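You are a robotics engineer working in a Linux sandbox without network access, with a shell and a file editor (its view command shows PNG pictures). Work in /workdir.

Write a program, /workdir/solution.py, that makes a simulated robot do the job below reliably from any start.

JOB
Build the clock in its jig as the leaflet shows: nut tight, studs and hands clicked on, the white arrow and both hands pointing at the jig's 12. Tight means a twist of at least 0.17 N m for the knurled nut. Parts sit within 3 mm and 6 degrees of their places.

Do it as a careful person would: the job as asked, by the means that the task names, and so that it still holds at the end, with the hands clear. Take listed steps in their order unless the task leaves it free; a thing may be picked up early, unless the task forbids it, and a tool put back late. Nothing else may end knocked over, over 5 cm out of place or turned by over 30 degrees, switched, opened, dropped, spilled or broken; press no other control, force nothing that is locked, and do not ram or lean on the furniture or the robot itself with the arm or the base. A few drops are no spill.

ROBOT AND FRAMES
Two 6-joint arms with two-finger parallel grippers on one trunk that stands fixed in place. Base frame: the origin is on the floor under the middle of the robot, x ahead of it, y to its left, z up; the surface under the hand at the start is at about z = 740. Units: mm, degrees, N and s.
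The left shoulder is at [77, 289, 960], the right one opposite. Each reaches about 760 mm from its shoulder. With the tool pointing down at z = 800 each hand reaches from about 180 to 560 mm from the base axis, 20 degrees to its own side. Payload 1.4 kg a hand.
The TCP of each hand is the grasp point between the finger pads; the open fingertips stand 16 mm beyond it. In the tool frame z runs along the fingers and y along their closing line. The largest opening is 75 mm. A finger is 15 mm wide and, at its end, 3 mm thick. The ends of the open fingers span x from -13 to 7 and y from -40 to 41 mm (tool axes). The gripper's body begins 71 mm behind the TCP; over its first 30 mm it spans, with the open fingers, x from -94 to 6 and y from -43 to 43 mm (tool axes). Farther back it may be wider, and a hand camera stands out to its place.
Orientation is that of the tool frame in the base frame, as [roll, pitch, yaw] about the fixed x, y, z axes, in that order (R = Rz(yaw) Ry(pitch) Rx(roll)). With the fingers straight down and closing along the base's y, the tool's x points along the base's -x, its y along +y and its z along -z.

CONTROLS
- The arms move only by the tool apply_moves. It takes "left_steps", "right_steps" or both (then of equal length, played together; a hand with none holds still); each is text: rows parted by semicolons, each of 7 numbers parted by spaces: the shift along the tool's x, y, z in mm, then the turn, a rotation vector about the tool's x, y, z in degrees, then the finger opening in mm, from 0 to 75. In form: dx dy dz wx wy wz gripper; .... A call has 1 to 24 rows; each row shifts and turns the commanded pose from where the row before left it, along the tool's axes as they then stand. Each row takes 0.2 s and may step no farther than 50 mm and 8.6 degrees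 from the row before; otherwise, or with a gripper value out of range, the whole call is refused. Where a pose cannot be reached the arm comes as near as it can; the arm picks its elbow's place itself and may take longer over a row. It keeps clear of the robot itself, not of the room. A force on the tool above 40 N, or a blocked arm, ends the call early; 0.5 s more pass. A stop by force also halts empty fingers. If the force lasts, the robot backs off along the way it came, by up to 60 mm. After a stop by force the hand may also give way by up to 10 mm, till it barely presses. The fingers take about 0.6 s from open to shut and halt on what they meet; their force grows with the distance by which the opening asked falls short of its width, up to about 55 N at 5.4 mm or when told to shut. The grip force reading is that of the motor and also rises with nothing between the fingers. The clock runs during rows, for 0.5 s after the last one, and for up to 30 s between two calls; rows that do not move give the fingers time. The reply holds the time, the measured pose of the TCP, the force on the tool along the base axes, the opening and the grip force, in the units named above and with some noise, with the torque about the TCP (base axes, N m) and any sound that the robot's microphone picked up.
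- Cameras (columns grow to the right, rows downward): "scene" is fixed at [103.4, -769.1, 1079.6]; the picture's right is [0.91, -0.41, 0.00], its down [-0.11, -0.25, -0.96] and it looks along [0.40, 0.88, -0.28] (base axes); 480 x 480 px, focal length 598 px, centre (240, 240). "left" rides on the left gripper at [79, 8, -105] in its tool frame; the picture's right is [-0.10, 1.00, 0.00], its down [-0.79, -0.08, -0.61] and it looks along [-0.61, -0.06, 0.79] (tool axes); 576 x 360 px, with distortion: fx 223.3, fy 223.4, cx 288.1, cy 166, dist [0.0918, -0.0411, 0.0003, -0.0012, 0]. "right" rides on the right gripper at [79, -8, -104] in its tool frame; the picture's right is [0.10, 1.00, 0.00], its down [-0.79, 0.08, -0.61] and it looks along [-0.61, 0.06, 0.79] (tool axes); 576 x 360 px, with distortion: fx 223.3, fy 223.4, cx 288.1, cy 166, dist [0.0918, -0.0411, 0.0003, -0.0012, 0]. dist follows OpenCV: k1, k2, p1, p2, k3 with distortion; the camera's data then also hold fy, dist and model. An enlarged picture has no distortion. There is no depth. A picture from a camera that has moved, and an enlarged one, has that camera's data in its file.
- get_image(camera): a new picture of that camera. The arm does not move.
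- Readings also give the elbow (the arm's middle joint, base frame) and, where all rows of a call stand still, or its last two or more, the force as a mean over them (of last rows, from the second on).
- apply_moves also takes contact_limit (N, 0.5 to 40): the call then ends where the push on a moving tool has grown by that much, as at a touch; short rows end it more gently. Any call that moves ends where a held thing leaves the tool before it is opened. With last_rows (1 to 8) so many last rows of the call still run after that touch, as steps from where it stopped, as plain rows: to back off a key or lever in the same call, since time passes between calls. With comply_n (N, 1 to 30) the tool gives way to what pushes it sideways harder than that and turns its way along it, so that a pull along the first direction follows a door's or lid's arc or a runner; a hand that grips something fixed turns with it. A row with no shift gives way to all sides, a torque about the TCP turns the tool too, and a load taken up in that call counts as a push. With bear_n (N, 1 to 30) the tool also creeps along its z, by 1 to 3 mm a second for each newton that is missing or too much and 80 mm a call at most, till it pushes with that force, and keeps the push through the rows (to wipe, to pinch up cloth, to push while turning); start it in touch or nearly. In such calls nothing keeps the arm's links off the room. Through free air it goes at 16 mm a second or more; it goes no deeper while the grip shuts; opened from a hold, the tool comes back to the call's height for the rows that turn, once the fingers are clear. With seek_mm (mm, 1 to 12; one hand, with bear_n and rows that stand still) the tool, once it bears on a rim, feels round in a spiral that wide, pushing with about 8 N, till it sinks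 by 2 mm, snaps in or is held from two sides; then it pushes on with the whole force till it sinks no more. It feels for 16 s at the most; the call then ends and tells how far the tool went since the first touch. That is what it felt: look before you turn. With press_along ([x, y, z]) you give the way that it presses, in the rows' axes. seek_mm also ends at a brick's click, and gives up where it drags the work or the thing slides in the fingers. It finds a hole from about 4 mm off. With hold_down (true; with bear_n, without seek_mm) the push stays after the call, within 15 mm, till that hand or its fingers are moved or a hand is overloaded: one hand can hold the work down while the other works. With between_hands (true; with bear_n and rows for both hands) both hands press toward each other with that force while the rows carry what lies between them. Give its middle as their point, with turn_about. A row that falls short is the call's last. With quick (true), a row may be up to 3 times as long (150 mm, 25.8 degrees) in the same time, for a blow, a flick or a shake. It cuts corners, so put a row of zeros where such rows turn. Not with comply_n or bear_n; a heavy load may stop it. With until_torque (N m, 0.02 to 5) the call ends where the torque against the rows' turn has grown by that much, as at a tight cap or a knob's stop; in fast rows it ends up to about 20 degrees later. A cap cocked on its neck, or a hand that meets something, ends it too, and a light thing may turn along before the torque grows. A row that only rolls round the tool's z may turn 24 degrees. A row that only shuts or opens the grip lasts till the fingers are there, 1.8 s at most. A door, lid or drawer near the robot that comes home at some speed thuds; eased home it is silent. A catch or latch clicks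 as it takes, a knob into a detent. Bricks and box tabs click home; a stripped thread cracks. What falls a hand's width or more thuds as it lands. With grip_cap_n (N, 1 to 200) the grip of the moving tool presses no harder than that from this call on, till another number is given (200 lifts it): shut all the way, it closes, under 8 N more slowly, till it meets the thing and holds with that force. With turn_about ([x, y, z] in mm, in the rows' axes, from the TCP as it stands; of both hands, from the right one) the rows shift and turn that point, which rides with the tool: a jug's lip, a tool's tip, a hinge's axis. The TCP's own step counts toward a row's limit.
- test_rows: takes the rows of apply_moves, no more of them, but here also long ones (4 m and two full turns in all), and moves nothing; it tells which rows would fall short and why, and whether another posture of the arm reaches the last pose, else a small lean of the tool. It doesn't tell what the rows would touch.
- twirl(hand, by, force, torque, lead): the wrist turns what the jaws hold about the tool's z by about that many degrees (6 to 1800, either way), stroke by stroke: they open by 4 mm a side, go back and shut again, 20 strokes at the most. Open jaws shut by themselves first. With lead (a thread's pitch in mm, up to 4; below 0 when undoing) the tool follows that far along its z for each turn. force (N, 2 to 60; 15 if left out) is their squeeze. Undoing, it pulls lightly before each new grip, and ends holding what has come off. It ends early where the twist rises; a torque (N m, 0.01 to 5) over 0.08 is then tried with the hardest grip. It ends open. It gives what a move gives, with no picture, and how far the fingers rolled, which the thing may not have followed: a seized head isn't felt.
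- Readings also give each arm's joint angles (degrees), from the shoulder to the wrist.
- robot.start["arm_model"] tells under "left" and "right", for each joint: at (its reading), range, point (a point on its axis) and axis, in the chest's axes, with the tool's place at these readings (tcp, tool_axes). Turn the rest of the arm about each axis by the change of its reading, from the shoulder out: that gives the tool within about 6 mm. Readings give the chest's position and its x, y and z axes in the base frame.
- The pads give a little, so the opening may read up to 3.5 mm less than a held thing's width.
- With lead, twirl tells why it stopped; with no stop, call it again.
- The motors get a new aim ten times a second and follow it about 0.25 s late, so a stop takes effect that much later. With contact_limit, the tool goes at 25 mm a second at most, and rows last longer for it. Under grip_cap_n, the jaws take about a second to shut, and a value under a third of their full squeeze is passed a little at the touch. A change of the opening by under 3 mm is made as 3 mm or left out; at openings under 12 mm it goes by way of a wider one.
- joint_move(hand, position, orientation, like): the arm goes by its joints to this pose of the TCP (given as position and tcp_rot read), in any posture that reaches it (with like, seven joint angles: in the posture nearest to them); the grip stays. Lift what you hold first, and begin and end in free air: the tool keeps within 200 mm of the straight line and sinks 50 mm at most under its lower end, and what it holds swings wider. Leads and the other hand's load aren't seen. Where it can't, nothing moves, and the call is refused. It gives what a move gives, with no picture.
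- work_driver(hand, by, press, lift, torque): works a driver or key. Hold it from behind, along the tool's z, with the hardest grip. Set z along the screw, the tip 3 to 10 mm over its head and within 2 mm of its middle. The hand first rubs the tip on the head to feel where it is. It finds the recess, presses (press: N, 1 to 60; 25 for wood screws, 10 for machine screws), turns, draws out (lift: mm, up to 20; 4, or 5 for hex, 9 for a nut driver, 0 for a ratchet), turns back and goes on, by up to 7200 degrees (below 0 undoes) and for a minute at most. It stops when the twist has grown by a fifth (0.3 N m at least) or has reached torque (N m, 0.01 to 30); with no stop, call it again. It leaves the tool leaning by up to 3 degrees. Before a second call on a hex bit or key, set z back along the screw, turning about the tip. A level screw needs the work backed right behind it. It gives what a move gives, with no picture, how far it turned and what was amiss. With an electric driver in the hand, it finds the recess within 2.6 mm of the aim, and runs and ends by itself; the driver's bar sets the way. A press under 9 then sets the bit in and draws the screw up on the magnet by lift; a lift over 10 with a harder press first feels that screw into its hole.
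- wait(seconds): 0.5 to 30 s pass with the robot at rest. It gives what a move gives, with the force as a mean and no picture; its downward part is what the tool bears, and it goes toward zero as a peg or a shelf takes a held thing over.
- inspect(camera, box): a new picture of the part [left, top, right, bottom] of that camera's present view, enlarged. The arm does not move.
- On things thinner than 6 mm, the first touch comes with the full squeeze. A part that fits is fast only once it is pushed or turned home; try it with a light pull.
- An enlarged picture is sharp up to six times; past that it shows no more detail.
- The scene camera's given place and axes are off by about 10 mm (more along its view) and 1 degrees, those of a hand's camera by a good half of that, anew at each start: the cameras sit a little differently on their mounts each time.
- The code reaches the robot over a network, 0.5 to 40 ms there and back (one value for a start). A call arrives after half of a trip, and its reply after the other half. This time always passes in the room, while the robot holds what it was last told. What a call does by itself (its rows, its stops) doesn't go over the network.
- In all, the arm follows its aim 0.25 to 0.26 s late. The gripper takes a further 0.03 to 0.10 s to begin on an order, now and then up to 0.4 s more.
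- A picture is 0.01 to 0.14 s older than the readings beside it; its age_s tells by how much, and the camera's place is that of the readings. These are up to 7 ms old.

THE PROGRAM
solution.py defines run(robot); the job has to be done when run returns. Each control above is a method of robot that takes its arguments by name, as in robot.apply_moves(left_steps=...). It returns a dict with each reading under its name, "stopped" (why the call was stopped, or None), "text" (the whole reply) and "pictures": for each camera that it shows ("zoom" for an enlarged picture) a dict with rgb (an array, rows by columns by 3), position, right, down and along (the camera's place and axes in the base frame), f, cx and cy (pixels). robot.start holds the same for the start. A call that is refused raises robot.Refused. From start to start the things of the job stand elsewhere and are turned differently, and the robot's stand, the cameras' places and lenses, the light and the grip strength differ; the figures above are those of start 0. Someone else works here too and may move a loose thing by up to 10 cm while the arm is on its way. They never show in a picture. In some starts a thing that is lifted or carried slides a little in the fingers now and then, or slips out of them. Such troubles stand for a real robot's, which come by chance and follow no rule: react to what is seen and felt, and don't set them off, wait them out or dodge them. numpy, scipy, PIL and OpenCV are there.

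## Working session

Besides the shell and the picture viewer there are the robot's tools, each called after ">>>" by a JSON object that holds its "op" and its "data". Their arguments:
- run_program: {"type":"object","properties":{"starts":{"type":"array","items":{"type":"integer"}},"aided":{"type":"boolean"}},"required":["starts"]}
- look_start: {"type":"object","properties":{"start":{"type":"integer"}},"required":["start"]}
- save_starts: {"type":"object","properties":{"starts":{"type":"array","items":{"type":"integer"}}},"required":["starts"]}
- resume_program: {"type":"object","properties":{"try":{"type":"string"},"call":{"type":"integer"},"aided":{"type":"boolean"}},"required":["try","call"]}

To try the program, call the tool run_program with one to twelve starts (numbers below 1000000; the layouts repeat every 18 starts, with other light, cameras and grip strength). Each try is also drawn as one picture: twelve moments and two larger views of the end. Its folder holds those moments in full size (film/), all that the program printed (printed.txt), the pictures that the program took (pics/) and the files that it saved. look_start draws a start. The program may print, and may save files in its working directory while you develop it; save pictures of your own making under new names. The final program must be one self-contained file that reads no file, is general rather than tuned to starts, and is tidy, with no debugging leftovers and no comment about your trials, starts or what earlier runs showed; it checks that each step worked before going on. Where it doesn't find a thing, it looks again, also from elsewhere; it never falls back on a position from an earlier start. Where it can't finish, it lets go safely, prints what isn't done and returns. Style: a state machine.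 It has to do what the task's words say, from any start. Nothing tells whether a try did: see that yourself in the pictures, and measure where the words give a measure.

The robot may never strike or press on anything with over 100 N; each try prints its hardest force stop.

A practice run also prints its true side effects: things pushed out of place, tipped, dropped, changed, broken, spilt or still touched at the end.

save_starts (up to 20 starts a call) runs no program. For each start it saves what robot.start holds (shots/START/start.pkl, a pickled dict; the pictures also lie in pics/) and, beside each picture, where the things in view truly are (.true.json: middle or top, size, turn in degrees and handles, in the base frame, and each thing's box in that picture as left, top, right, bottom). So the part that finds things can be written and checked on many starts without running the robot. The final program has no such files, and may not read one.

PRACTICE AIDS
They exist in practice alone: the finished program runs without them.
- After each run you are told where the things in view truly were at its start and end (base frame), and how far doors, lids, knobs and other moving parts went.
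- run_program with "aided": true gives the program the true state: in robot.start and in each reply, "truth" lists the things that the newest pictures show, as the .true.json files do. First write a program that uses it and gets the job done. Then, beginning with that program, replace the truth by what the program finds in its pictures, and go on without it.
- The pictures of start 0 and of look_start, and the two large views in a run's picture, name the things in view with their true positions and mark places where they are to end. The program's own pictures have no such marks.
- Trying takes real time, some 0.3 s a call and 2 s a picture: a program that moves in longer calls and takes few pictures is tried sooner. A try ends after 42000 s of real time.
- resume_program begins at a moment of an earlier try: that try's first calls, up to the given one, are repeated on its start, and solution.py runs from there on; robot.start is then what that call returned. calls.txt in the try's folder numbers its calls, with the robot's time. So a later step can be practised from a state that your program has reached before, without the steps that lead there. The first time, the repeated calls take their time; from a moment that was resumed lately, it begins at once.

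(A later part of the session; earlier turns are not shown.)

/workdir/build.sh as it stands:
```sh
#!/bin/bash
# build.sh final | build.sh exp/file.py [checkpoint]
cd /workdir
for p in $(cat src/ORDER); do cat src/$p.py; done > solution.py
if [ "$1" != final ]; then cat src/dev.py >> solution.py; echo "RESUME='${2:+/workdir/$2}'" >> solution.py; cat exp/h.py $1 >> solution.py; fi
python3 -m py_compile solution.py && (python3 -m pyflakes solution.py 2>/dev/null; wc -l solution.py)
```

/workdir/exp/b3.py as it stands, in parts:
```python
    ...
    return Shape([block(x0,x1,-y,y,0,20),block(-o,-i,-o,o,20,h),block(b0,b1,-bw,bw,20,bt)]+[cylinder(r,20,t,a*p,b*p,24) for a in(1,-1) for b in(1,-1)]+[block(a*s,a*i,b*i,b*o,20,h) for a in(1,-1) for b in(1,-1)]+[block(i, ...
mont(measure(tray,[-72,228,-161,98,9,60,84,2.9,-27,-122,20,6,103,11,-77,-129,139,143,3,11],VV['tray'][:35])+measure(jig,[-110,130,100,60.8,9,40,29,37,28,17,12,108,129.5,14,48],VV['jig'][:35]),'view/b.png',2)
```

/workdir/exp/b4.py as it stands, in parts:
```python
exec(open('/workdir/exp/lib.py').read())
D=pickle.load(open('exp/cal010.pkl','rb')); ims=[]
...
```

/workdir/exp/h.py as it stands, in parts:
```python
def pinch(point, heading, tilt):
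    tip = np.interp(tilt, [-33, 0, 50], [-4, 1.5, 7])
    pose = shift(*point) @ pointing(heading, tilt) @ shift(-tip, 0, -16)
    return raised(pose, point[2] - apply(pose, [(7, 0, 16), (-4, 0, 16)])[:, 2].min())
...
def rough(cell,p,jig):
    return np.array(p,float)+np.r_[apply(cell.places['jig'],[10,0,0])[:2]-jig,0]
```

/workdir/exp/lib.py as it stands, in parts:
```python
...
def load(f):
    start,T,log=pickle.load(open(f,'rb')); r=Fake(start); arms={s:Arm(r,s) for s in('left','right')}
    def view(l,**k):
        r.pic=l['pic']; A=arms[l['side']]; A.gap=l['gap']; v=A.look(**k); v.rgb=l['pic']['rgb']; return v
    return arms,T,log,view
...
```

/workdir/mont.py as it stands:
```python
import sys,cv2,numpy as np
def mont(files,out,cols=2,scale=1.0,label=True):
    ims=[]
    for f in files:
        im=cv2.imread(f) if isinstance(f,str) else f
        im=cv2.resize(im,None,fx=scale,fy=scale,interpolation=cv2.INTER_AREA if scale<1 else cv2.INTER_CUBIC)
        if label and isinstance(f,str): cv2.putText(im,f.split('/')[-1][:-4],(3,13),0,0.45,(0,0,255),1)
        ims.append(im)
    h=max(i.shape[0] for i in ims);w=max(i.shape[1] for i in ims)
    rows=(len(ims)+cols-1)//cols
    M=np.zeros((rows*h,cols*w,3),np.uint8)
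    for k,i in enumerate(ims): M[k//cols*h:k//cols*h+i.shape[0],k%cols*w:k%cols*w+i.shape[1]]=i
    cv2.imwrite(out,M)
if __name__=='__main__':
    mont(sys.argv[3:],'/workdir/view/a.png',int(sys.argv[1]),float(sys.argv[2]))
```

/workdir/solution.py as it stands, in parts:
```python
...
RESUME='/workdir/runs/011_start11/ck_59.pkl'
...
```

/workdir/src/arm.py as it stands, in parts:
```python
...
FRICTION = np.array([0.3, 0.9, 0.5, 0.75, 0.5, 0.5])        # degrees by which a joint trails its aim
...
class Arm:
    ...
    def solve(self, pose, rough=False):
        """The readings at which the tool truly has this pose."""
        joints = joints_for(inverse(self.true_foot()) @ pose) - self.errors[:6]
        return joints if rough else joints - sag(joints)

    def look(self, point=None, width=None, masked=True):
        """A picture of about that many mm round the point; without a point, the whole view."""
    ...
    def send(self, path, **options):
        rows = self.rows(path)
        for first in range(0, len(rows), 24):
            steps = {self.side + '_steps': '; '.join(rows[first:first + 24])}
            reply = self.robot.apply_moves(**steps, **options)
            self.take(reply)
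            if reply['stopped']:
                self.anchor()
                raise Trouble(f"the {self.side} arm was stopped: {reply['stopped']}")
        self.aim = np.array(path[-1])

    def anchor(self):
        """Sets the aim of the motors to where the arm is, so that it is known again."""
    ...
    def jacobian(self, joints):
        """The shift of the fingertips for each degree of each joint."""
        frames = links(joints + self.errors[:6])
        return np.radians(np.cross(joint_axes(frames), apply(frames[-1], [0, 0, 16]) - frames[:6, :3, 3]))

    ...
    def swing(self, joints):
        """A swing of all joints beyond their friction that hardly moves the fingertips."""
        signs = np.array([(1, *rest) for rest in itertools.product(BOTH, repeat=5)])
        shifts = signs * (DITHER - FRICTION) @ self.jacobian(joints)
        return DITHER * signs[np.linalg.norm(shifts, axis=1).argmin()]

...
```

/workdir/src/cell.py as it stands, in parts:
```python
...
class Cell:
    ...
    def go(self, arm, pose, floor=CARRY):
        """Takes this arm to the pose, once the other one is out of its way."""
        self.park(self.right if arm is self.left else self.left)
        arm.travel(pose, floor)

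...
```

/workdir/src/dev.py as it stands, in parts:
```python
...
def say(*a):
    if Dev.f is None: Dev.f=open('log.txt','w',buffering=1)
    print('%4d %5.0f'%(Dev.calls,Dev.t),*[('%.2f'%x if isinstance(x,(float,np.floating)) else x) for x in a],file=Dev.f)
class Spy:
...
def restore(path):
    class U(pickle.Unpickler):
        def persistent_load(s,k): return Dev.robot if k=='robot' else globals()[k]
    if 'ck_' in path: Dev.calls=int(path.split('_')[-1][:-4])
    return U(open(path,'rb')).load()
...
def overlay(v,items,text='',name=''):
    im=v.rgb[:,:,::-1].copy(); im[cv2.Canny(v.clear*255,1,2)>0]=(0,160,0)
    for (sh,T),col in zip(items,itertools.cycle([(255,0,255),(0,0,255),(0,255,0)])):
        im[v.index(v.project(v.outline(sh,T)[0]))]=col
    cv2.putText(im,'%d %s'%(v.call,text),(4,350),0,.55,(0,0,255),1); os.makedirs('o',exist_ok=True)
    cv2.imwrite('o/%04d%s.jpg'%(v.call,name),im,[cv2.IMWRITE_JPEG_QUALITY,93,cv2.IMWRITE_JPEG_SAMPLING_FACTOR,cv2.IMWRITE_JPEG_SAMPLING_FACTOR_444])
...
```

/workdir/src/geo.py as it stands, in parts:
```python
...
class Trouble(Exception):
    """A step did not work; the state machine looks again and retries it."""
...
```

```bash
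cd /workdir; cat > exp/f2.py <<'E'
def run(robot):
    r=Spy(robot); cell=restore(RESUME); L=cell.left; log=[]; rng=np.random.default_rng(0)
    for p,h,t in (((192,46,746),-100,0),((274,19,746),-50,20),((200,-62,757),-30,40),((415,-147,754),-50,40)):
        p=rough(cell,p,(418,140)); cell.go(L,pinch(p+[0,0,35],h,t)); overlay(L.look(p,30),[])
    L.opening=30
    for k,g in enumerate((pinch(np.array([400,150,830.]),0,10),pinch(np.array([600,60,830.]),-25,35))):
        if k: g=pinch(np.array([400,-200,830.]),-55,35)
        cell.go(L,g); q0=L.solve(g); sg=np.sign(L.swing(q0)); say(q0,sg)
        for scheme in 'ABCDE':
            for i in range(10):
                q=q0+rng.normal(0,.3,6); F=FRICTION*sg
                rows={'A':[q+F*(-1)**j*(4-j/3) for j in range(13)],
                      'B':[q+F*(-1)**j*(2.4-j/6) for j in range(11) for _ in (0,1)]+[q],
                      'C':[q+F*(-1)**j*(3.5-j/8) for j in range(23)]+[q],
                      'D':[q+FRICTION*(-1)**j*(4-j/3) for j in range(13)],
                      'E':[q+F*(-1)**j*(2.4-j/3) for j in range(6) for _ in (0,1)]+[q]}[scheme]
                L.send(rows); log.append((k,scheme,q,L.joints))
            e=np.array([l[3]-l[2] for l in log[-10:]]); x=e@L.jacobian(q0)
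            say(k,scheme,'mean',e.mean(0),'sd',e.std(0),'tip',x.mean(0),x.std(0))
    pickle.dump(log,open('log.pkl','wb'))
E
./build.sh exp/f2.py runs/011_start11/ck_59.pkl
```

```text
947 solution.py
```

>>> {"op": "resume_program", "data": {"try": "011_start11", "call": 59}}

```text
start 11: the program ran to its end; ended at 645 s after 142 calls; force stops 0; side effects: none; picture: runs/013_start11/film.png
truly, at the start (base frame, mm): clock jig middle [418.0, 140.0, 764.0], turned -90.0 degrees; clock movement middle [440.0, -55.0, 777.0], turned -9.0 degrees; rubber gasket middle [313.0, -276.0, 759.0], turned -89.0 degrees; poured clock face middle [369.0, 503.0, 782.0], turned -93.0 degrees; brass washer middle [248.0, -278.0, 758.0], turned -89.0 degrees; knurled nut middle [415.0, -147.0, 754.0], turned -13.0 degrees; quarter stud middle [200.0, -62.0, 757.0], turned -65.0 degrees; hour stud middle [272.0, -133.0, 759.0], turned -89.0 degrees; hour stud middle [317.0, -176.0, 759.0], turned -89.0 degrees; quarter stud middle [193.0, -254.0, 748.0], turned 29.0 degrees; hour stud middle [290.0, -27.0, 746.0], turned 146.0 degrees; hour stud middle [192.0, 46.0, 746.0], turned 169.0 degrees; quarter stud middle [273.0, -177.0, 759.0], turned -89.0 degrees; hour stud middle [318.0, -220.0, 759.0], turned -89.0 degrees; hour stud middle [274.0, 19.0, 746.0], turned -139.0 degrees; quarter stud middle [316.0, -132.0, 759.0], turned -89.0 degrees
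truly, at the end (base frame, mm): clock jig middle [418.0, 140.0, 764.0], turned -90.0 degrees; clock movement middle [440.0, -55.0, 777.0], turned -9.0 degrees; rubber gasket middle [313.0, -276.0, 759.0], turned -89.0 degrees; poured clock face middle [369.0, 503.0, 782.0], turned -93.0 degrees; brass washer middle [248.0, -278.0, 758.0], turned -89.0 degrees; knurled nut middle [415.0, -147.0, 754.0], turned -13.0 degrees; hour stud middle [272.0, -133.0, 759.0], turned -89.0 degrees; hour stud middle [317.0, -176.0, 759.0], turned -89.0 degrees; hour stud middle [290.0, -27.0, 746.0], turned 146.0 degrees; quarter stud middle [273.0, -177.0, 759.0], turned -89.0 degrees; hour stud middle [318.0, -220.0, 759.0], turned -89.0 degrees; hour stud middle [274.0, 19.0, 746.0], turned -139.0 degrees; quarter stud middle [316.0, -132.0, 759.0], turned -89.0 degrees; hour stud middle [266.0, -30.0, 746.0], turned -39.0 degrees; hour stud middle [274.0, -221.0, 759.0], turned -89.0 degrees; hour hand middle [398.0, -229.0, 761.0], turned -89.0 degrees
```

```bash
cd /workdir; cat runs/013_start11/log.txt; python3 mont.py 2 1 runs/013_start11/o/*
```

```text
  62   121    >> apply_moves left hand out of reach, approached as far as the arm can: row 19 (row 19: the arm would meet the robot's body; short by 7.0 mm and 2.0 degrees)
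  70   136 [-22.72  27.03 100.72  39.16  -0.62 -25.05] [ 1.  1. -1.  1.  1. -1.]
  80   175 0 A mean [ 8.47 -4.72 -5.77 10.93 -0.22 -1.  ] sd [0.09 0.12 0.15 0.15 0.07 0.16] tip [20.69 50.93 51.94] [0.89 0.59 0.71]
  90   226 0 B mean [ 8.49 -4.69 -5.86 10.95 -0.25 -1.09] sd [0.1  0.19 0.24 0.15 0.08 0.08] tip [21.16 50.93 52.09] [0.95 0.61 0.82]
 110   296 0 C mean [ 8.46 -4.72 -5.89 10.95 -0.3  -1.11] sd [0.06 0.13 0.17 0.13 0.11 0.08] tip [21.36 50.76 52.38] [0.82 0.52 0.73]
 120   347 0 D mean [ 8.44 -4.45 -6.1  11.02 -0.32 -0.99] sd [0.08 0.24 0.2  0.19 0.08 0.14] tip [21.71 50.65 51.61] [0.99 0.72 1.32]
 130   378 0 E mean [ 8.44 -4.45 -6.11 10.94 -0.25 -1.03] sd [0.08 0.12 0.23 0.16 0.09 0.09] tip [22.02 50.25 51.62] [0.94 0.58 0.55]
 131   382 [-55.85  57.85  51.76  30.76   3.13  -3.69] [ 1.  1. -1.  1.  1. -1.]
 141   422 1 A mean [  8.75   0.2  -11.87  12.14  -0.46  -0.69] sd [0.09 0.4  0.6  0.39 0.1  0.08] tip [80.64 48.48 49.26] [0.43 1.21 2.89]
 151   474 1 B mean [  8.77   0.27 -12.4   12.57  -0.41  -0.69] sd [0.05 0.38 0.58 0.29 0.1  0.05] tip [80.96 48.05 51.08] [0.72 1.63 4.16]
 171   549 1 C mean [  8.73   0.23 -12.8   12.75  -0.47  -0.72] sd [0.08 0.48 0.84 0.43 0.08 0.07] tip [81.39 46.92 53.66] [1.38 1.52 3.8 ]
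 191   614 1 D mean [  8.74   0.37 -12.71  12.81  -0.42  -0.72] sd [0.08 0.55 0.95 0.57 0.1  0.06] tip [80.84 47.73 51.55] [1.23 0.86 3.07]
 201   645 1 E mean [  8.74   0.47 -13.07  12.9   -0.33  -0.64] sd [0.06 0.49 0.64 0.36 0.12 0.11] tip [81.24 46.69 52.64] [0.86 1.39 3.16]
```

View /workdir/view/a.png

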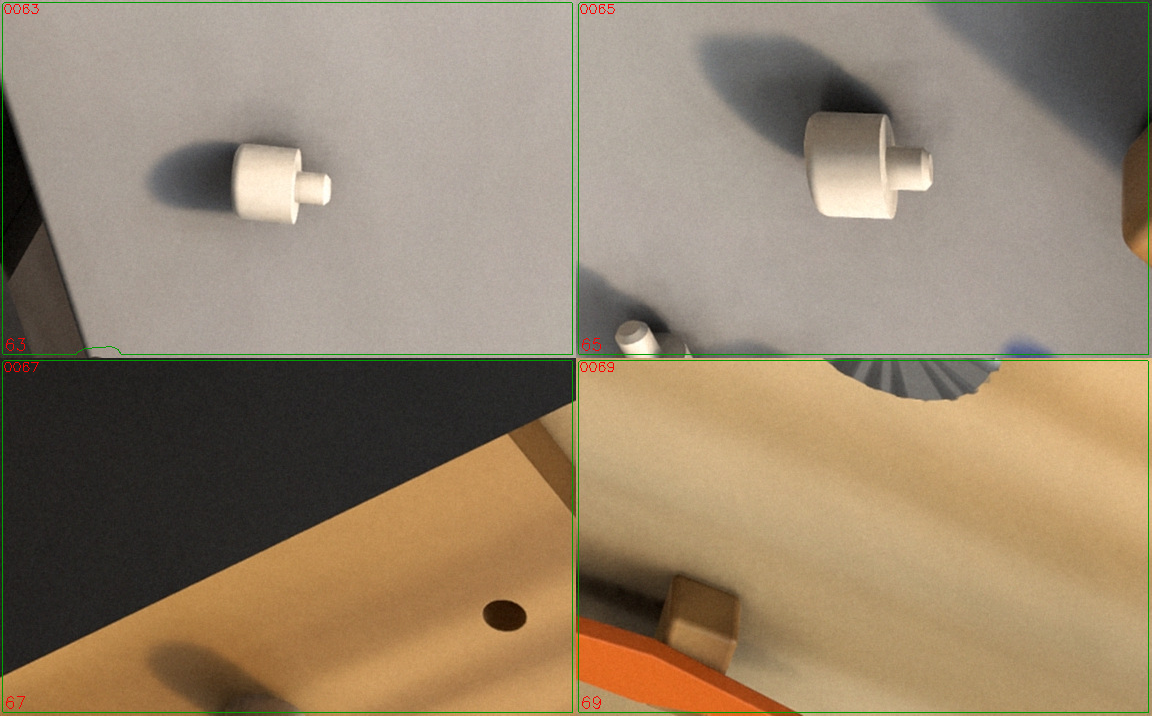

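```bash
cd /workdir
python3 - <<'E'
import re
s=open('/workdir/src/arm.py').read()
s=s.replace("""            if reply['stopped']:
                self.anchor()
                raise Trouble(f"the {self.side} arm was stopped: {reply['stopped']}")""","""            if reply['stopped'] or 'out of reach' in self.text:
                self.anchor()
                raise Trouble(f"the {self.side} arm was stopped: {reply['stopped'] or 'out of reach'}")""")
open('/workdir/src/arm.py','w').write(s)
s=open('/workdir/exp/f2.py').read()
s=s.replace("""    for p,h,t in (((192,46,746),-100,0),((274,19,746),-50,20),((200,-62,757),-30,40),((415,-147,754),-50,40)):""","""    for p,h,t in (((415,-147,754),-50,40),((440,-55,790),-50,40),((378,-229,765),-55,40),((378,-281,765),-55,42)):""").replace("p+[0,0,35]","p+[0,0,45]")
s=s.replace("say(k,scheme","say(e.T); say(k,scheme")
open('/workdir/exp/f2.py','w').write(s)
E
./build.sh exp/f2.py runs/011_start11/ck_59.pkl
```

```text
947 solution.py
```

>>> {"op": "resume_program", "data": {"try": "011_start11", "call": 59}}

```text
start 11: the program ran to its end; ended at 645 s after 143 calls; force stops 0; side effects: none; picture: runs/014_start11/film.png
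truly, at the start (base frame, mm): clock jig middle [418.0, 140.0, 764.0], turned -90.0 degrees; clock movement middle [440.0, -55.0, 777.0], turned -9.0 degrees; rubber gasket middle [313.0, -276.0, 759.0], turned -89.0 degrees; poured clock face middle [369.0, 503.0, 782.0], turned -93.0 degrees; brass washer middle [248.0, -278.0, 758.0], turned -89.0 degrees; knurled nut middle [415.0, -147.0, 754.0], turned -13.0 degrees; quarter stud middle [200.0, -62.0, 757.0], turned -65.0 degrees; hour stud middle [272.0, -133.0, 759.0], turned -89.0 degrees; hour stud middle [317.0, -176.0, 759.0], turned -89.0 degrees; quarter stud middle [193.0, -254.0, 748.0], turned 29.0 degrees; hour stud middle [290.0, -27.0, 746.0], turned 146.0 degrees; hour stud middle [192.0, 46.0, 746.0], turned 169.0 degrees; quarter stud middle [273.0, -177.0, 759.0], turned -89.0 degrees; hour stud middle [318.0, -220.0, 759.0], turned -89.0 degrees; hour stud middle [274.0, 19.0, 746.0], turned -139.0 degrees; quarter stud middle [316.0, -132.0, 759.0], turned -89.0 degrees
truly, at the end (base frame, mm): clock jig middle [418.0, 140.0, 764.0], turned -90.0 degrees; clock movement middle [440.0, -55.0, 777.0], turned -9.0 degrees; rubber gasket middle [313.0, -276.0, 759.0], turned -89.0 degrees; poured clock face middle [369.0, 503.0, 782.0], turned -93.0 degrees; brass washer middle [248.0, -278.0, 758.0], turned -89.0 degrees; knurled nut middle [415.0, -147.0, 754.0], turned -13.0 degrees; hour stud middle [272.0, -133.0, 759.0], turned -89.0 degrees; hour stud middle [317.0, -176.0, 759.0], turned -89.0 degrees; hour stud middle [290.0, -27.0, 746.0], turned 146.0 degrees; quarter stud middle [273.0, -177.0, 759.0], turned -89.0 degrees; hour stud middle [318.0, -220.0, 759.0], turned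 -89.0 degrees; hour stud middle [274.0, 19.0, 746.0], turned -139.0 degrees; quarter stud middle [316.0, -132.0, 759.0], turned -89.0 degrees; hour stud middle [266.0, -30.0, 746.0], turned -39.0 degrees; hour stud middle [274.0, -221.0, 759.0], turned -89.0 degrees; hour hand middle [398.0, -229.0, 761.0], turned -89.0 degrees
```

```bash
cd /workdir; cat runs/014_start11/log.txt; python3 mont.py 2 1 runs/014_start11/o/*
```

```text
  71   136 [-22.72  27.03 100.72  39.16  -0.62 -25.05] [ 1.  1. -1.  1.  1. -1.]
  81   175 [[ 0.11  0.19  0.21  0.23  0.25  0.21  0.35  0.27  0.36  0.25]
 [ 0.07  0.42  0.43  0.11  0.24  0.23  0.37  0.19  0.31  0.18]
 [-0.03 -0.42 -0.26 -0.02 -0.14 -0.29 -0.34 -0.35 -0.32 -0.12]
 [ 0.16  0.34  0.07  0.06  0.    0.36  0.4   0.29  0.22  0.31]
 [ 0.09  0.18  0.11  0.16  0.09  0.2   0.12  0.17  0.3   0.01]
 [ 0.05  0.2   0.09  0.21  0.32  0.1   0.34  0.16  0.2   0.14]]
  81   175 0 A mean [ 0.24  0.25 -0.23  0.22  0.14  0.18] sd [0.07 0.12 0.14 0.13 0.07 0.09] tip [ 0.34  1.21 -0.63] [0.49 0.48 0.46]
  91   226 [[ 0.26  0.21  0.26  0.35  0.13  0.36  0.3   0.2   0.28  0.3 ]
 [ 0.3   0.33  0.48  0.33  0.49  0.45  0.45  0.22  0.46  0.57]
 [-0.47 -0.79 -0.4  -0.26 -0.85 -0.27 -0.5  -0.14 -0.61 -0.68]
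 [ 0.41  0.48  0.33  0.08  0.56 -0.09  0.68  0.12  0.39  0.35]
 [ 0.28  0.19 -0.05  0.4  -0.    0.31  0.28  0.1   0.31  0.11]
 [ 0.01  0.12  0.09  0.07  0.2   0.26  0.2   0.12  0.05  0.12]]
  91   226 0 B mean [ 0.26  0.41 -0.5   0.33  0.19  0.12] sd [0.07 0.1  0.22 0.22 0.14 0.07] tip [ 1.12  0.82 -0.51] [0.81 0.52 0.81]
 111   297 [[ 0.33  0.23  0.19  0.17  0.16  0.33  0.33  0.2   0.16  0.24]
 [ 0.25  0.18  0.43  0.34  0.17  0.15  0.41  0.01  0.27  0.26]
 [-0.16 -0.34 -0.48 -0.31 -0.21 -0.15 -0.12  0.08 -0.31 -0.49]
 [ 0.14  0.23  0.54  0.34  0.02  0.02  0.2   0.07  0.18  0.29]
 [ 0.39  0.17  0.18  0.21  0.04  0.24  0.25  0.26  0.11  0.12]
 [ 0.42  0.29  0.06 -0.01  0.15  0.16  0.09  0.17  0.3   0.06]]
 111   297 0 C mean [ 0.23  0.25 -0.25  0.2   0.2   0.17] sd [0.07 0.12 0.16 0.15 0.09 0.12] tip [ 0.45  0.91 -0.51] [0.72 0.34 0.64]
 121   348 [[ 0.32  0.27  0.18  0.17  0.42  0.3   0.24  0.24  0.32  0.16]
 [ 0.22  0.18  0.68  0.56  0.45  0.72  0.51  0.56  0.88  0.65]
 [-0.07 -0.29 -0.58 -0.57 -0.62 -0.61 -0.49 -0.57 -1.12 -1.04]
 [ 0.29  0.19  0.34  0.44  0.5   0.26  0.15  0.44  0.66  0.39]
 [ 0.23  0.08  0.07  0.08  0.14  0.08  0.15  0.2   0.26  0.08]
 [ 0.51  0.43  0.26  0.24  0.19  0.02  0.02  0.14  0.26  0.03]]
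 121   348 0 D mean [ 0.26  0.54 -0.6   0.37  0.14  0.21] sd [0.08 0.2  0.29 0.14 0.07 0.16] tip [ 1.34  0.97 -0.93] [1.05 0.75 0.7 ]
 131   379 [[ 0.2   0.21  0.23  0.14  0.17  0.38  0.31  0.3   0.23  0.32]
 [ 0.62  0.54  0.5   0.7   0.74  0.81  0.58  0.47  0.62  0.62]
 [-0.54 -0.57 -0.46 -0.97 -1.05 -0.86 -0.71 -0.85 -0.58 -0.62]
 [ 0.05  0.25  0.07  0.2   0.43  0.32  0.52  0.43  0.29  0.25]
 [ 0.18  0.01  0.02 -0.05 -0.03  0.25  0.18  0.22  0.18  0.3 ]
 [ 0.12 -0.    0.21  0.12  0.26  0.25  0.34  0.27  0.25  0.28]]
 131   379 0 E mean [ 0.25  0.62 -0.72  0.28  0.13  0.21] sd [0.07 0.1  0.19 0.15 0.12 0.1 ] tip [ 2.24  0.52 -0.92] [0.8  0.46 0.64]
 132   383 [-55.85  57.85  51.76  30.76   3.13  -3.69] [ 1.  1. -1.  1.  1. -1.]
 142   422 [[ 0.34  0.5   0.47  0.46  0.33  0.46  0.46  0.28  0.36  0.39]
 [ 0.65 -0.22  0.52 -0.09  0.42  0.57 -0.16  0.03  0.57  0.79]
 [-1.12  0.25 -1.23 -0.01  0.58 -0.72  0.49 -0.08  0.07 -0.6 ]
 [ 0.76 -0.06  0.72  0.21 -0.16  0.5  -0.09  0.29  0.04  0.31]
 [ 0.44  0.36  0.45  0.44  0.3   0.31  0.34  0.37  0.48  0.42]
 [ 0.27  0.2   0.28  0.21  0.07  0.31  0.31  0.12  0.27  0.18]]
 142   422 1 A mean [ 0.4   0.31 -0.24  0.25  0.39  0.22] sd [0.07 0.36 0.61 0.31 0.06 0.08] tip [ 2.34  2.3  -2.14] [1.08 0.97 2.95]
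 152   474 [[ 0.42  0.43  0.52  0.58  0.48  0.33  0.4   0.3   0.43  0.55]
 [-0.28  0.26  0.25  0.36 -0.19  0.34  0.22 -0.28  0.41  0.37]
 [-0.   -0.24 -0.78 -0.49 -0.22 -0.65 -1.13  0.08 -0.83 -0.99]
 [ 0.42  0.26  0.68  0.39  0.39  0.42  0.64  0.07  0.45  0.46]
 [ 0.46  0.46  0.44  0.52  0.4   0.18  0.38  0.49  0.58  0.59]
 [ 0.26  0.25  0.37  0.25  0.28  0.13  0.15  0.24  0.26  0.22]]
 152   474 1 B mean [ 0.44  0.15 -0.53  0.42  0.45  0.24] sd [0.09 0.26 0.4  0.16 0.11 0.06] tip [3.1  1.62 1.01] [0.89 0.92 1.65]
 172   548 [[ 0.45  0.41  0.23  0.32  0.47  0.39  0.4   0.39  0.33  0.2 ]
 [ 0.55 -0.4  -0.    0.36  0.04  0.33  0.6   0.27  0.53 -0.06]
 [-0.78 -0.26 -0.88 -1.08 -0.37 -0.84 -1.73 -0.77 -0.79 -0.03]
 [ 0.37  0.33  0.54  1.11  0.39  0.78  0.83  0.78  0.93  0.48]
 [ 0.3   0.16  0.09  0.23  0.33  0.34  0.44  0.39  0.39  0.24]
 [ 0.23  0.19  0.08  0.07  0.15  0.29  0.06  0.29  0.08  0.2 ]]
 172   548 1 C mean [ 0.36  0.22 -0.75  0.65  0.29  0.16] sd [0.09 0.31 0.45 0.26 0.1  0.09] tip [2.67 1.43 1.22] [1.16 1.12 2.28]
 192   614 [[ 0.35  0.34  0.33  0.42  0.41  0.26  0.37  0.42  0.33  0.44]
 [ 0.46  0.02  0.44  0.54  0.16  0.12  0.54  0.6  -0.21  0.39]
 [-0.   -0.49 -0.73 -0.54 -1.12  0.07 -0.91 -0.87 -0.15 -1.74]
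 [ 0.14  0.41  0.56  0.7   0.81  0.22  0.35  0.97  0.71  0.74]
 [ 0.21  0.25  0.26  0.29  0.36  0.28  0.48  0.4   0.38  0.5 ]
 [ 0.16  0.14  0.13  0.1   0.12  0.03  0.27  0.19  0.12  0.18]]
 192   614 1 D mean [ 0.37  0.31 -0.65  0.56  0.34  0.14] sd [0.05 0.25 0.52 0.26 0.09 0.06] tip [ 2.43  1.63 -0.16] [1.17 1.49 3.2 ]
 202   645 [[ 0.34  0.43  0.39  0.47  0.61  0.41  0.51  0.42  0.22  0.36]
 [ 0.19  0.4   1.03  1.29  1.06 -0.17  0.71 -0.25 -0.1   0.65]
 [-0.66 -1.17 -0.77 -1.33 -1.24 -0.39 -0.82 -0.78 -0.74 -0.95]
 [ 0.6   0.95  0.51  1.    0.48  0.95  0.24  0.86  0.86  1.04]
 [ 0.43  0.38  0.43  0.51  0.32  0.56  0.49  0.52  0.39  0.51]
 [ 0.3   0.3   0.23  0.36  0.38  0.42  0.2   0.42  0.26  0.36]]
 202   645 1 E mean [ 0.42  0.48 -0.88  0.75  0.45  0.32] sd [0.1  0.53 0.27 0.26 0.07 0.07] tip [ 2.65  1.83 -0.8 ] [1.3  0.74 4.17]
```

```bash
cd /workdir; cat > exp/c1.py <<'E'
exec(open('/workdir/exp/lib.py').read())
import matplotlib; matplotlib.use('Agg'); import matplotlib.pyplot as plt
log=pickle.load(open('runs/014_start11/log.pkl','rb'))
fig,ax=plt.subplots(2,6,figsize=(20,7))
for k in (0,1):
    q=np.array([l[2] for l in log if l[0]==k]); j=np.array([l[3] for l in log if l[0]==k])
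    for i in range(6): ax[k,i].scatter(q[:,i],j[:,i],c=np.arange(len(q))//10,cmap='tab10',vmax=10); ax[k,i].plot(q[:,i],q[:,i],'k')
plt.tight_layout(); plt.savefig('view/b.png')
E
python3 exp/c1.py; python3 - <<'E'
exec(open('/workdir/exp/lib.py').read())
log,_=pickle.load(open('/workdir/runs/009_start15/log.pkl','rb'))
for k in (0,1):
  for s in 'DEB':
    L=[l for l in log if l[0]==k and l[1]==s]
    print(k,s); print(np.array([np.array(l[5]['right_position'])-l[3] for l in L]).T)
E
```

```text
0 D
[[ 0.2  -0.8  -0.7  -0.2   0.2   0.5  -0.3  -0.2  -0.61 -0.01 -1.03 -0.03 -0.49 -0.87 -1.42 -2.07]
 [-0.9   0.   -0.2   0.   -0.4   0.1   0.   -0.5  -0.27 -0.17 -0.53  0.16  0.14  0.02 -0.09 -0.54]
 [-2.1  -2.4  -1.6  -1.   -1.6  -1.5  -1.8  -1.6  -2.13 -0.87 -2.63 -2.52 -0.07  1.04 -1.95 -1.93]]
0 E
[[-1.2   0.1  -0.5  -0.7  -0.1  -0.1   0.4  -0.5  -0.76  0.54  0.12  0.83  0.04 -0.1   0.28  1.33]
 [ 0.1   0.1  -0.5  -0.5  -0.2   0.   -0.8  -0.2  -0.19 -0.21  0.04 -1.44  0.85 -0.3   0.74  0.1 ]
 [ 0.6   0.3   1.3  -0.1   0.8   0.9   1.    2.1   0.93  1.95  2.46  1.68  1.94  1.82  0.61  1.83]]
0 B
[[ 1.4   2.9   1.7   3.7   2.6   1.9   3.    1.3   0.91  2.    1.91  1.21  2.62  3.    0.72  0.86]
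 [ 0.2  -0.3  -0.4  -0.1  -1.   -0.4  -0.4  -0.2  -0.55 -0.25 -0.85  0.33  0.12  0.15 -0.46 -0.96]
 [ 1.1  -0.6  -0.3   1.4   1.4  -1.2   0.1   0.5  -2.85 -0.92 -1.18 -1.4  -0.76 -0.27 -2.71 -1.85]]
1 D
[[ 0.5   0.2   1.1  -0.4  -1.6  -0.2  -1.2  -0.6   0.6   0.44  0.29  0.13 -0.5  -1.42 -0.46 -0.29]
 [ 1.3  -0.2   0.7   0.7   0.7   0.5   0.7   0.4   0.26 -0.37 -0.01 -0.22  0.86  0.21 -0.42  0.01]
 [ 2.9   2.5   0.8  -1.   -0.9   0.1  -1.5  -0.4   0.35  2.82  1.32 -1.97 -3.23 -3.18  0.64  0.07]]
1 E
[[ 1.2   0.3  -2.   -2.6  -2.4  -1.7  -0.4  -1.1  -0.8  -1.67 -2.79 -1.71 -3.41 -2.23 -1.51 -3.03]
 [-1.3  -0.3   0.1   0.   -0.1  -0.4  -1.5  -0.4  -0.91  0.41 -0.39 -0.47 -0.85 -1.64 -2.44 -1.26]
 [ 5.4   1.3  -0.3  -1.1   2.5   0.4   5.6   5.    5.49  0.64  2.33  1.06 -0.34  4.53  3.91  1.8 ]]
1 B
[[ 2.5   1.9   3.9   3.3   4.    6.    3.7   2.5   4.23  3.05  3.79  3.65  3.44  2.4   3.57  2.18]
 [-0.1  -0.8  -0.2  -0.6  -0.7  -0.7  -0.7  -0.1  -1.51  0.16 -0.58 -2.22 -1.13 -0.02  0.26 -0.6 ]
 [ 4.3  -0.3   3.2   5.6   4.9  10.3   4.9   2.6   7.14  1.81  5.24  4.78  2.86 -2.52  2.08  2.71]]Traceback (most recent call last):
  File "/workdir/exp/c1.py", line 2, in <module>
    import matplotlib; matplotlib.use('Agg'); import matplotlib.pyplot as plt
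    ^^^^^^^^^^^^^^^^^
ModuleNotFoundError: No module named 'matplotlib'
```

View /workdir/view/a.png

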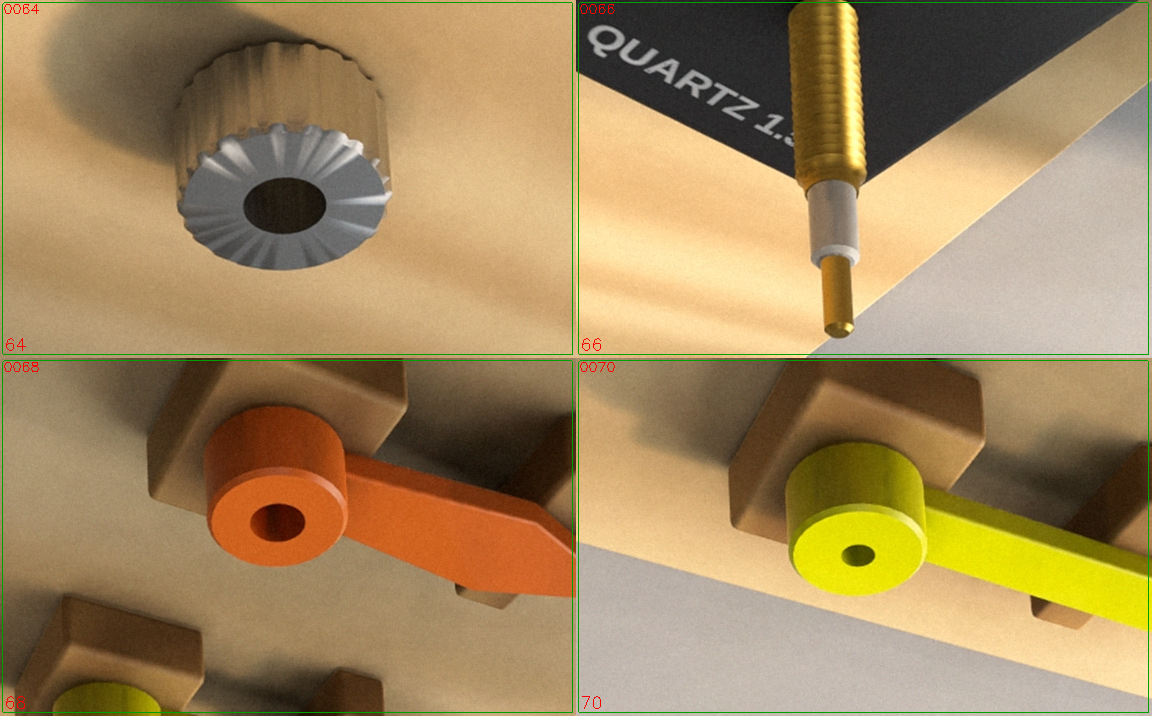

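```bash
cd /workdir; cat > exp/f2.py <<'E'
def run(robot):
    r=Spy(robot); cell=restore(RESUME); L=cell.left; log=[]; rng=np.random.default_rng(0)
    L.opening=30
    for k,g in enumerate((pinch(np.array([400,150,830.]),0,10),pinch(np.array([400,-200,830.]),-55,35))):
        cell.go(L,g); q0=L.solve(g); sg=np.sign(L.swing(q0)); say(q0,sg); L.anchor()
        for scheme in 'AFGHI':
            for i in range(10):
                q=q0+rng.normal(0,.3,6); F=FRICTION*sg
                if k: F=F*[1,1.3,1.8,1,1,1]
                rows={'A':[q+F*(-1)**j*(4-j/3) for j in range(13)],
                      'F':[q+F*a for a in (-3,-3,1,1)],
                      'G':[q+F*a for a in (3,3,-2,-2,1,1)],
                      'H':[q+F*a for a in (3,-3,2.2,-2.2,1.6,-1.6,1.2,1.2,0)],
                      'I':[q+F*a for a in (-3,-3,0,.5,1,1,1,1)]}[scheme]
                L.send(rows); log.append((k,scheme,q,L.joints))
            e=np.array([l[3]-l[2] for l in log[-10:]]); x=e@L.jacobian(q0)
            say(k,scheme,'mean',e.mean(0),'sd',e.std(0),'tip',x.mean(0),x.std(0))
        q=L.joints
        for a in np.r_[np.arange(0,2.6,.2),np.arange(2,-2.6,-.25)]:
            L.send([q+F*a]); say(a,L.joints-q,L.aim-L.joints,L.force)
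    pickle.dump(log,open('log.pkl','wb'))
E
./build.sh exp/f2.py runs/011_start11/ck_59.pkl
```

```text
948 solution.py
```

>>> {"op": "resume_program", "data": {"try": "011_start11", "call": 59}}

```text
start 11: the program ran to its end; ended at 407 s after 170 calls; force stops 0; side effects: none; picture: runs/015_start11/film.png
truly, at the start (base frame, mm): clock jig middle [418.0, 140.0, 764.0], turned -90.0 degrees; clock movement middle [440.0, -55.0, 777.0], turned -9.0 degrees; rubber gasket middle [313.0, -276.0, 759.0], turned -89.0 degrees; poured clock face middle [369.0, 503.0, 782.0], turned -93.0 degrees; brass washer middle [248.0, -278.0, 758.0], turned -89.0 degrees; knurled nut middle [415.0, -147.0, 754.0], turned -13.0 degrees; quarter stud middle [200.0, -62.0, 757.0], turned -65.0 degrees; hour stud middle [272.0, -133.0, 759.0], turned -89.0 degrees; hour stud middle [317.0, -176.0, 759.0], turned -89.0 degrees; quarter stud middle [193.0, -254.0, 748.0], turned 29.0 degrees; hour stud middle [290.0, -27.0, 746.0], turned 146.0 degrees; hour stud middle [192.0, 46.0, 746.0], turned 169.0 degrees; quarter stud middle [273.0, -177.0, 759.0], turned -89.0 degrees; hour stud middle [318.0, -220.0, 759.0], turned -89.0 degrees; hour stud middle [274.0, 19.0, 746.0], turned -139.0 degrees; quarter stud middle [316.0, -132.0, 759.0], turned -89.0 degrees
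truly, at the end (base frame, mm): clock jig middle [418.0, 140.0, 764.0], turned -90.0 degrees; clock movement middle [440.0, -55.0, 777.0], turned -9.0 degrees; rubber gasket middle [313.0, -276.0, 759.0], turned -89.0 degrees; poured clock face middle [369.0, 503.0, 782.0], turned -93.0 degrees; brass washer middle [248.0, -278.0, 758.0], turned -89.0 degrees; knurled nut middle [415.0, -147.0, 754.0], turned -13.0 degrees; hour stud middle [272.0, -133.0, 759.0], turned -89.0 degrees; hour stud middle [317.0, -176.0, 759.0], turned -89.0 degrees; hour stud middle [290.0, -27.0, 746.0], turned 146.0 degrees; quarter stud middle [273.0, -177.0, 759.0], turned -89.0 degrees; hour stud middle [318.0, -220.0, 759.0], turned -89.0 degrees; hour stud middle [274.0, 19.0, 746.0], turned -139.0 degrees; quarter stud middle [316.0, -132.0, 759.0], turned -89.0 degrees; hour stud middle [266.0, -30.0, 746.0], turned -39.0 degrees; hour stud middle [274.0, -221.0, 759.0], turned -89.0 degrees; hour hand middle [398.0, -229.0, 761.0], turned -89.0 degrees
```

```bash
cd /workdir; cut -c12- runs/015_start11/log.txt
```

```text
[-22.72  27.03 100.72  39.16  -0.62 -25.05] [ 1.  1. -1.  1.  1. -1.]
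0 A mean [ 0.06  0.18  0.06  0.03  0.01 -0.01] sd [0.08 0.17 0.2  0.14 0.05 0.11] tip [-0.72  0.67 -1.35] [0.9  0.48 0.37]
0 F mean [-0.    0.03  0.03  0.28  0.16 -0.14] sd [0.11 0.19 0.3  0.25 0.14 0.14] tip [-1.6  -0.03 -0.26] [0.61 0.91 0.76]
0 G mean [ 0.18  0.04  0.09  0.3   0.14 -0.13] sd [0.14 0.15 0.26 0.2  0.04 0.11] tip [-1.55  1.35 -0.57] [0.63 0.79 0.61]
0 H mean [-0.01 -0.1   0.23  0.26  0.02 -0.29] sd [0.08 0.14 0.18 0.19 0.09 0.07] tip [-2.28  0.58 -0.29] [0.94 0.74 0.74]
0 I mean [-0.07  0.11  0.17  0.16 -0.13 -0.17] sd [0.08 0.17 0.24 0.21 0.1  0.11] tip [-1.94  0.64 -1.34] [0.77 0.31 0.7 ]
0.00 [-0.08 -0.1   0.03 -0.02 -0.04  0.03] [ 0.08  0.1  -0.03  0.02  0.04 -0.03] [ 0.3  0.2 -0.1]
0.20 [-0.03 -0.1   0.06 -0.05 -0.05 -0.02] [ 0.09  0.28 -0.16  0.2   0.15 -0.08] [-1.2 -1.4 -0.1]
0.40 [-0.08 -0.   -0.03  0.17 -0.11 -0.28] [ 0.2   0.36 -0.17  0.13  0.31  0.08] [-1.5  1.  -0.5]
0.60 [-0.12  0.02 -0.07  0.19 -0.09 -0.23] [ 0.3   0.52 -0.23  0.26  0.39 -0.07] [0.1 0.  0.7]
0.80 [ 0.01  0.1   0.1   0.26  0.17 -0.23] [ 0.23  0.62 -0.5   0.34  0.23 -0.17] [-1.2  0.6  0. ]
1.00 [-0.06  0.09  0.03  0.34  0.16 -0.3 ] [ 0.36  0.81 -0.53  0.41  0.34 -0.2 ] [1.2 0.2 0.4]
1.20 [ 0.    0.09  0.07  0.29  0.17 -0.24] [ 0.36  0.99 -0.67  0.61  0.43 -0.36] [-0.5 -0.2  0.6]
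1.40 [ 0.05  0.4  -0.02  0.44  0.35 -0.23] [ 0.37  0.86 -0.68  0.61  0.35 -0.47] [-1.8 -0.2 -0.1]
1.60 [ 0.16  0.75 -0.25  0.63  0.33 -0.54] [ 0.32  0.69 -0.55  0.57  0.47 -0.26] [-1.5  0.4  1.1]
1.80 [ 0.16  0.78 -0.16  0.7   0.42 -0.56] [ 0.38  0.84 -0.74  0.65  0.48 -0.34] [0.1 0.1 0.4]
2.00 [ 0.34  0.86 -0.19  0.88  0.37 -0.79] [ 0.26  0.94 -0.81  0.62  0.63 -0.21] [-2.4  1.3 -0.1]
2.20 [ 0.3   1.   -0.25  1.1   0.43 -0.76] [ 0.36  0.98 -0.85  0.55  0.67 -0.34] [-1.8  0.7 -1.3]
2.40 [ 0.31  1.1  -0.28  1.12  0.45 -0.85] [ 0.41  1.06 -0.92  0.68  0.75 -0.35] [-0.3  1.   0.3]
2.00 [ 0.32  1.14 -0.56  1.27  0.41 -0.83] [ 0.28  0.66 -0.44  0.23  0.59 -0.17] [-1.7  1.  -0.4]
1.75 [ 0.34  1.11 -0.66  1.27  0.46 -0.81] [ 0.19  0.47 -0.22  0.05  0.41 -0.07] [-0.1 -0.7  0.1]
1.50 [ 0.33  1.1  -0.62  1.24  0.46 -0.81] [ 0.12  0.25 -0.13 -0.11  0.29  0.06] [0.2 1.3 0. ]
1.25 [ 0.26  1.14 -0.68  1.31  0.37 -0.79] [ 0.12 -0.01  0.06 -0.37  0.25  0.16] [-1.   0.4 -0.8]
1.00 [ 0.19  1.03 -0.56  1.12  0.27 -0.84] [ 0.11 -0.13  0.06 -0.37  0.23  0.34] [-0.2  0.3  0.7]
0.75 [ 0.16  1.   -0.55  1.13  0.32 -0.58] [ 0.07 -0.33  0.18 -0.57  0.05  0.2 ] [1.1 0.1 0.7]
0.50 [ 0.14  1.02 -0.58  0.91  0.33 -0.57] [ 0.01 -0.57  0.33 -0.54 -0.08  0.32] [1.6 0.1 0.1]
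0.25 [ 0.12  1.01 -0.46  0.71  0.32 -0.39] [-0.05 -0.79  0.33 -0.52 -0.19  0.26] [ 1.3  0.  -0.2]
0.00 [-0.01  0.91 -0.34  0.6   0.04 -0.41] [ 0.01 -0.91  0.34 -0.6  -0.04  0.41] [1.4 0.  0.5]
-0.25 [ 0.07  0.6  -0.12  0.19  0.16 -0.29] [-0.14 -0.83  0.24 -0.38 -0.28  0.41] [ 1.8 -1.  -0.8]
-0.50 [ 0.    0.6  -0.13  0.2  -0.06 -0.25] [-0.15 -1.05  0.38 -0.58 -0.19  0.5 ] [ 1.1 -0.2 -0.8]
-0.75 [-0.05  0.07 -0.01  0.07 -0.35 -0.35] [-0.17 -0.75  0.38 -0.64 -0.03  0.72] [ 1.9 -0.9 -0.4]
-1.00 [-0.17 -0.2   0.29 -0.28 -0.3   0.06] [-0.13 -0.7   0.21 -0.47 -0.2   0.44] [ 3.6 -1.9 -0.3]
-1.25 [-0.34 -0.22  0.3  -0.22 -0.41 -0.01] [-0.04 -0.9   0.32 -0.72 -0.22  0.64] [ 0.9  0.3 -0.6]
-1.50 [-0.32 -0.34  0.38 -0.46 -0.53  0.04] [-0.13 -1.01  0.37 -0.67 -0.22  0.71] [ 1.9 -0.8  0.3]
-1.75 [-0.43 -0.54  0.44 -0.51 -0.53  0.43] [-0.09 -1.04  0.43 -0.8  -0.35  0.44] [ 1.4  0.5 -0.4]
-2.00 [-0.42 -0.67  0.48 -0.69 -0.65  0.47] [-0.18 -1.13  0.52 -0.81 -0.35  0.53] [ 3.  -0.9 -0.8]
-2.25 [-0.56 -0.92  0.53 -0.94 -0.87  0.48] [-0.11 -1.11  0.6  -0.74 -0.26  0.65] [ 1.8 -0.4  0.3]
-2.50 [-0.69 -1.37  0.74 -1.16 -1.03  0.69] [-0.06 -0.88  0.51 -0.71 -0.22  0.56] [ 3.5 -0.5  0.6]
[-55.85  57.85  51.76  30.76   3.13  -3.69] [ 1.  1. -1.  1.  1. -1.]
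1 A mean [ 0.03  0.12  0.19 -0.02 -0.02  0.04] sd [0.07 0.21 0.45 0.32 0.12 0.06] tip [-0.28  1.11 -2.44] [0.55 0.92 1.96]
1 F mean [-0.15 -0.38 -0.02 -0.04  0.13 -0.22] sd [0.09 0.42 0.77 0.51 0.13 0.1 ] tip [-1.19 -2.08  4.09] [0.72 1.79 1.56]
1 G mean [ 0.14 -0.33  0.28  0.17  0.16 -0.17] sd [0.09 0.33 0.45 0.31 0.13 0.11] tip [0.05 1.53 1.32] [0.81 1.1  1.96]
1 H mean [ 0.03  0.09  0.08  0.09  0.21 -0.16] sd [0.1  0.36 0.59 0.4  0.11 0.03] tip [-0.88  0.51 -1.61] [0.95 1.07 3.51]
1 I mean [ 0.11  0.12 -0.13 -0.14  0.18 -0.07] sd [0.07 0.33 0.45 0.31 0.09 0.1 ] tip [ 0.94 -0.47 -0.08] [0.74 1.   1.93]
0.00 [-0.05  0.15 -0.47  0.63 -0.15  0.03] [ 0.05 -0.15  0.47 -0.63  0.15 -0.03] [-3.6  4.3  0.3]
0.20 [-0.03  0.09 -0.36  0.47 -0.11 -0.04] [ 0.09  0.15  0.18 -0.32  0.21 -0.06] [-1.1  1.2 -0.6]
0.40 [-0.01  0.19 -0.58  0.59 -0.09 -0.01] [ 0.13  0.28  0.22 -0.29  0.29 -0.19] [ 1.2 -0.6  0.4]
0.60 [ 0.03  0.17 -0.48  0.51  0.03  0.01] [ 0.15  0.54 -0.06 -0.06  0.27 -0.31] [ 0.5 -0.9  0.6]
0.80 [ 0.02  0.19 -0.03  0.25 -0.06 -0.01] [ 0.22  0.75 -0.69  0.35  0.46 -0.39] [ 2.4 -1.9  2. ]
1.00 [ 0.16  0.2  -0.01  0.24  0.28 -0.44] [ 0.14  0.97 -0.89  0.51  0.22 -0.06] [0.  0.1 0.8]
1.20 [ 0.17  0.21  0.11  0.12  0.29 -0.43] [ 0.19  1.19 -1.19  0.78  0.31 -0.17] [ 0.3 -0.7 -0.2]
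1.40 [ 0.22  0.36  0.15  0.2   0.47 -0.49] [ 0.2   1.28 -1.41  0.85  0.23 -0.21] [-4.2  5.6 -0.1]
1.60 [ 0.28  0.4   0.08  0.2   0.55 -0.75] [ 0.2   1.47 -1.52  1.    0.25 -0.05] [-3.1  3.3 -1. ]
1.80 [ 0.28  0.94 -0.51  0.47  0.53 -0.69] [ 0.26  1.17 -1.11  0.88  0.37 -0.21] [-0.9  2.6 -0.4]
2.00 [ 0.46  1.06 -0.74  0.54  0.91 -0.71] [ 0.14  1.28 -1.06  0.96  0.09 -0.29] [ 0.1 -1.3  0.7]
2.20 [ 0.41  1.1  -0.7   0.65  0.77 -0.9 ] [ 0.25  1.48 -1.28  1.    0.33 -0.2 ] [-2.1  2.1 -0.1]
2.40 [ 0.49  2.08 -1.92  1.57  1.08 -0.89] [ 0.23  0.73 -0.24  0.23  0.12 -0.31] [-2.4  3.  -0.3]
2.00 [ 0.49  2.11 -2.02  1.52  1.11 -0.96] [ 0.11  0.23  0.22 -0.02 -0.11 -0.04] [ 0.9 -2.9 -0.6]
1.75 [ 0.48  2.11 -1.17  0.98  1.02 -0.99] [ 0.04 -0.06 -0.41  0.33 -0.15  0.11] [ 0.8 -2.4  1.2]
1.50 [ 0.41  2.2  -1.39  1.21  0.95 -0.97] [ 0.04 -0.45  0.04 -0.09 -0.2   0.22] [-0.2 -0.7  0.1]
1.25 [ 0.4   2.23 -1.15  0.98  0.81 -0.9 ] [-0.03 -0.76  0.03 -0.04 -0.18  0.27] [ 1.4 -2.9  0.1]
1.00 [ 0.38  2.04 -0.61  0.81  0.91 -0.93] [-0.08 -0.87 -0.29 -0.06 -0.41  0.43] [ 3.1 -2.5  0. ]
0.75 [ 0.31  2.01 -0.52  0.78  0.88 -0.59] [-0.09 -1.14 -0.16 -0.22 -0.5   0.22] [ 0.7  0.2 -0.8]
0.50 [ 0.27  1.5   0.04  0.37  0.42 -0.6 ] [-0.12 -0.92 -0.49  0.01 -0.17  0.35] [ 1.5 -0.9 -0.3]
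0.25 [ 0.23  1.42  0.18  0.31  0.4  -0.63] [-0.16 -1.12 -0.41 -0.12 -0.28  0.5 ] [ 0.7 -0.7 -1.1]
0.00 [ 0.25  0.8   1.01 -0.47  0.46 -0.35] [-0.25 -0.8  -1.01  0.47 -0.46  0.35] [-0.2 -0.8 -0.3]
-0.25 [ 0.18  0.66  0.96 -0.46  0.46 -0.08] [-0.26 -0.95 -0.74  0.27 -0.59  0.2 ] [ 1.8 -3.5 -0.5]
-0.50 [ 0.14  0.26  1.25 -0.82 -0.06 -0.16] [-0.29 -0.84 -0.8   0.45 -0.19  0.41] [ 2.9 -3.6  0.3]
-0.75 [ 0.1   0.16  1.31 -0.87  0.    0.05] [-0.33 -1.04 -0.64  0.31 -0.38  0.33] [ 2.7 -5.  -0.1]
-1.00 [-0.02 -0.25  1.49 -0.99 -0.24  0.28] [-0.28 -0.92 -0.59  0.24 -0.26  0.22] [-0.7  0.2 -0.5]
-1.25 [ 0.01 -0.27  1.42 -0.91 -0.12  0.3 ] [-0.39 -1.19 -0.3  -0.03 -0.51  0.32] [ 1.1 -0.6  0.1]
-1.50 [-0.13 -0.72  1.59 -1.3  -0.29  0.53] [-0.32 -1.03 -0.24  0.17 -0.46  0.22] [ 3.6 -5.3 -0.6]
-1.75 [-0.15 -0.76  1.57 -1.24 -0.23  0.59] [-0.38 -1.29  0.01 -0.08 -0.64  0.28] [-0.3  1.4 -1.5]
-2.00 [-0.18 -1.57  2.46 -1.99 -0.32  0.9 ] [-0.42 -0.77 -0.66  0.49 -0.68  0.1 ] [ 1.8 -3.7 -0.6]
-2.25 [-0.21 -1.64  2.36 -1.82 -0.34  0.87] [-0.46 -1.   -0.33  0.13 -0.78  0.25] [ 2.4 -2.  -0.5]
-2.50 [-0.27 -2.09  2.9  -2.48 -0.77  1.  ] [-0.48 -0.83 -0.65  0.6  -0.48  0.25] [ 4.2 -6.2  0. ]
```

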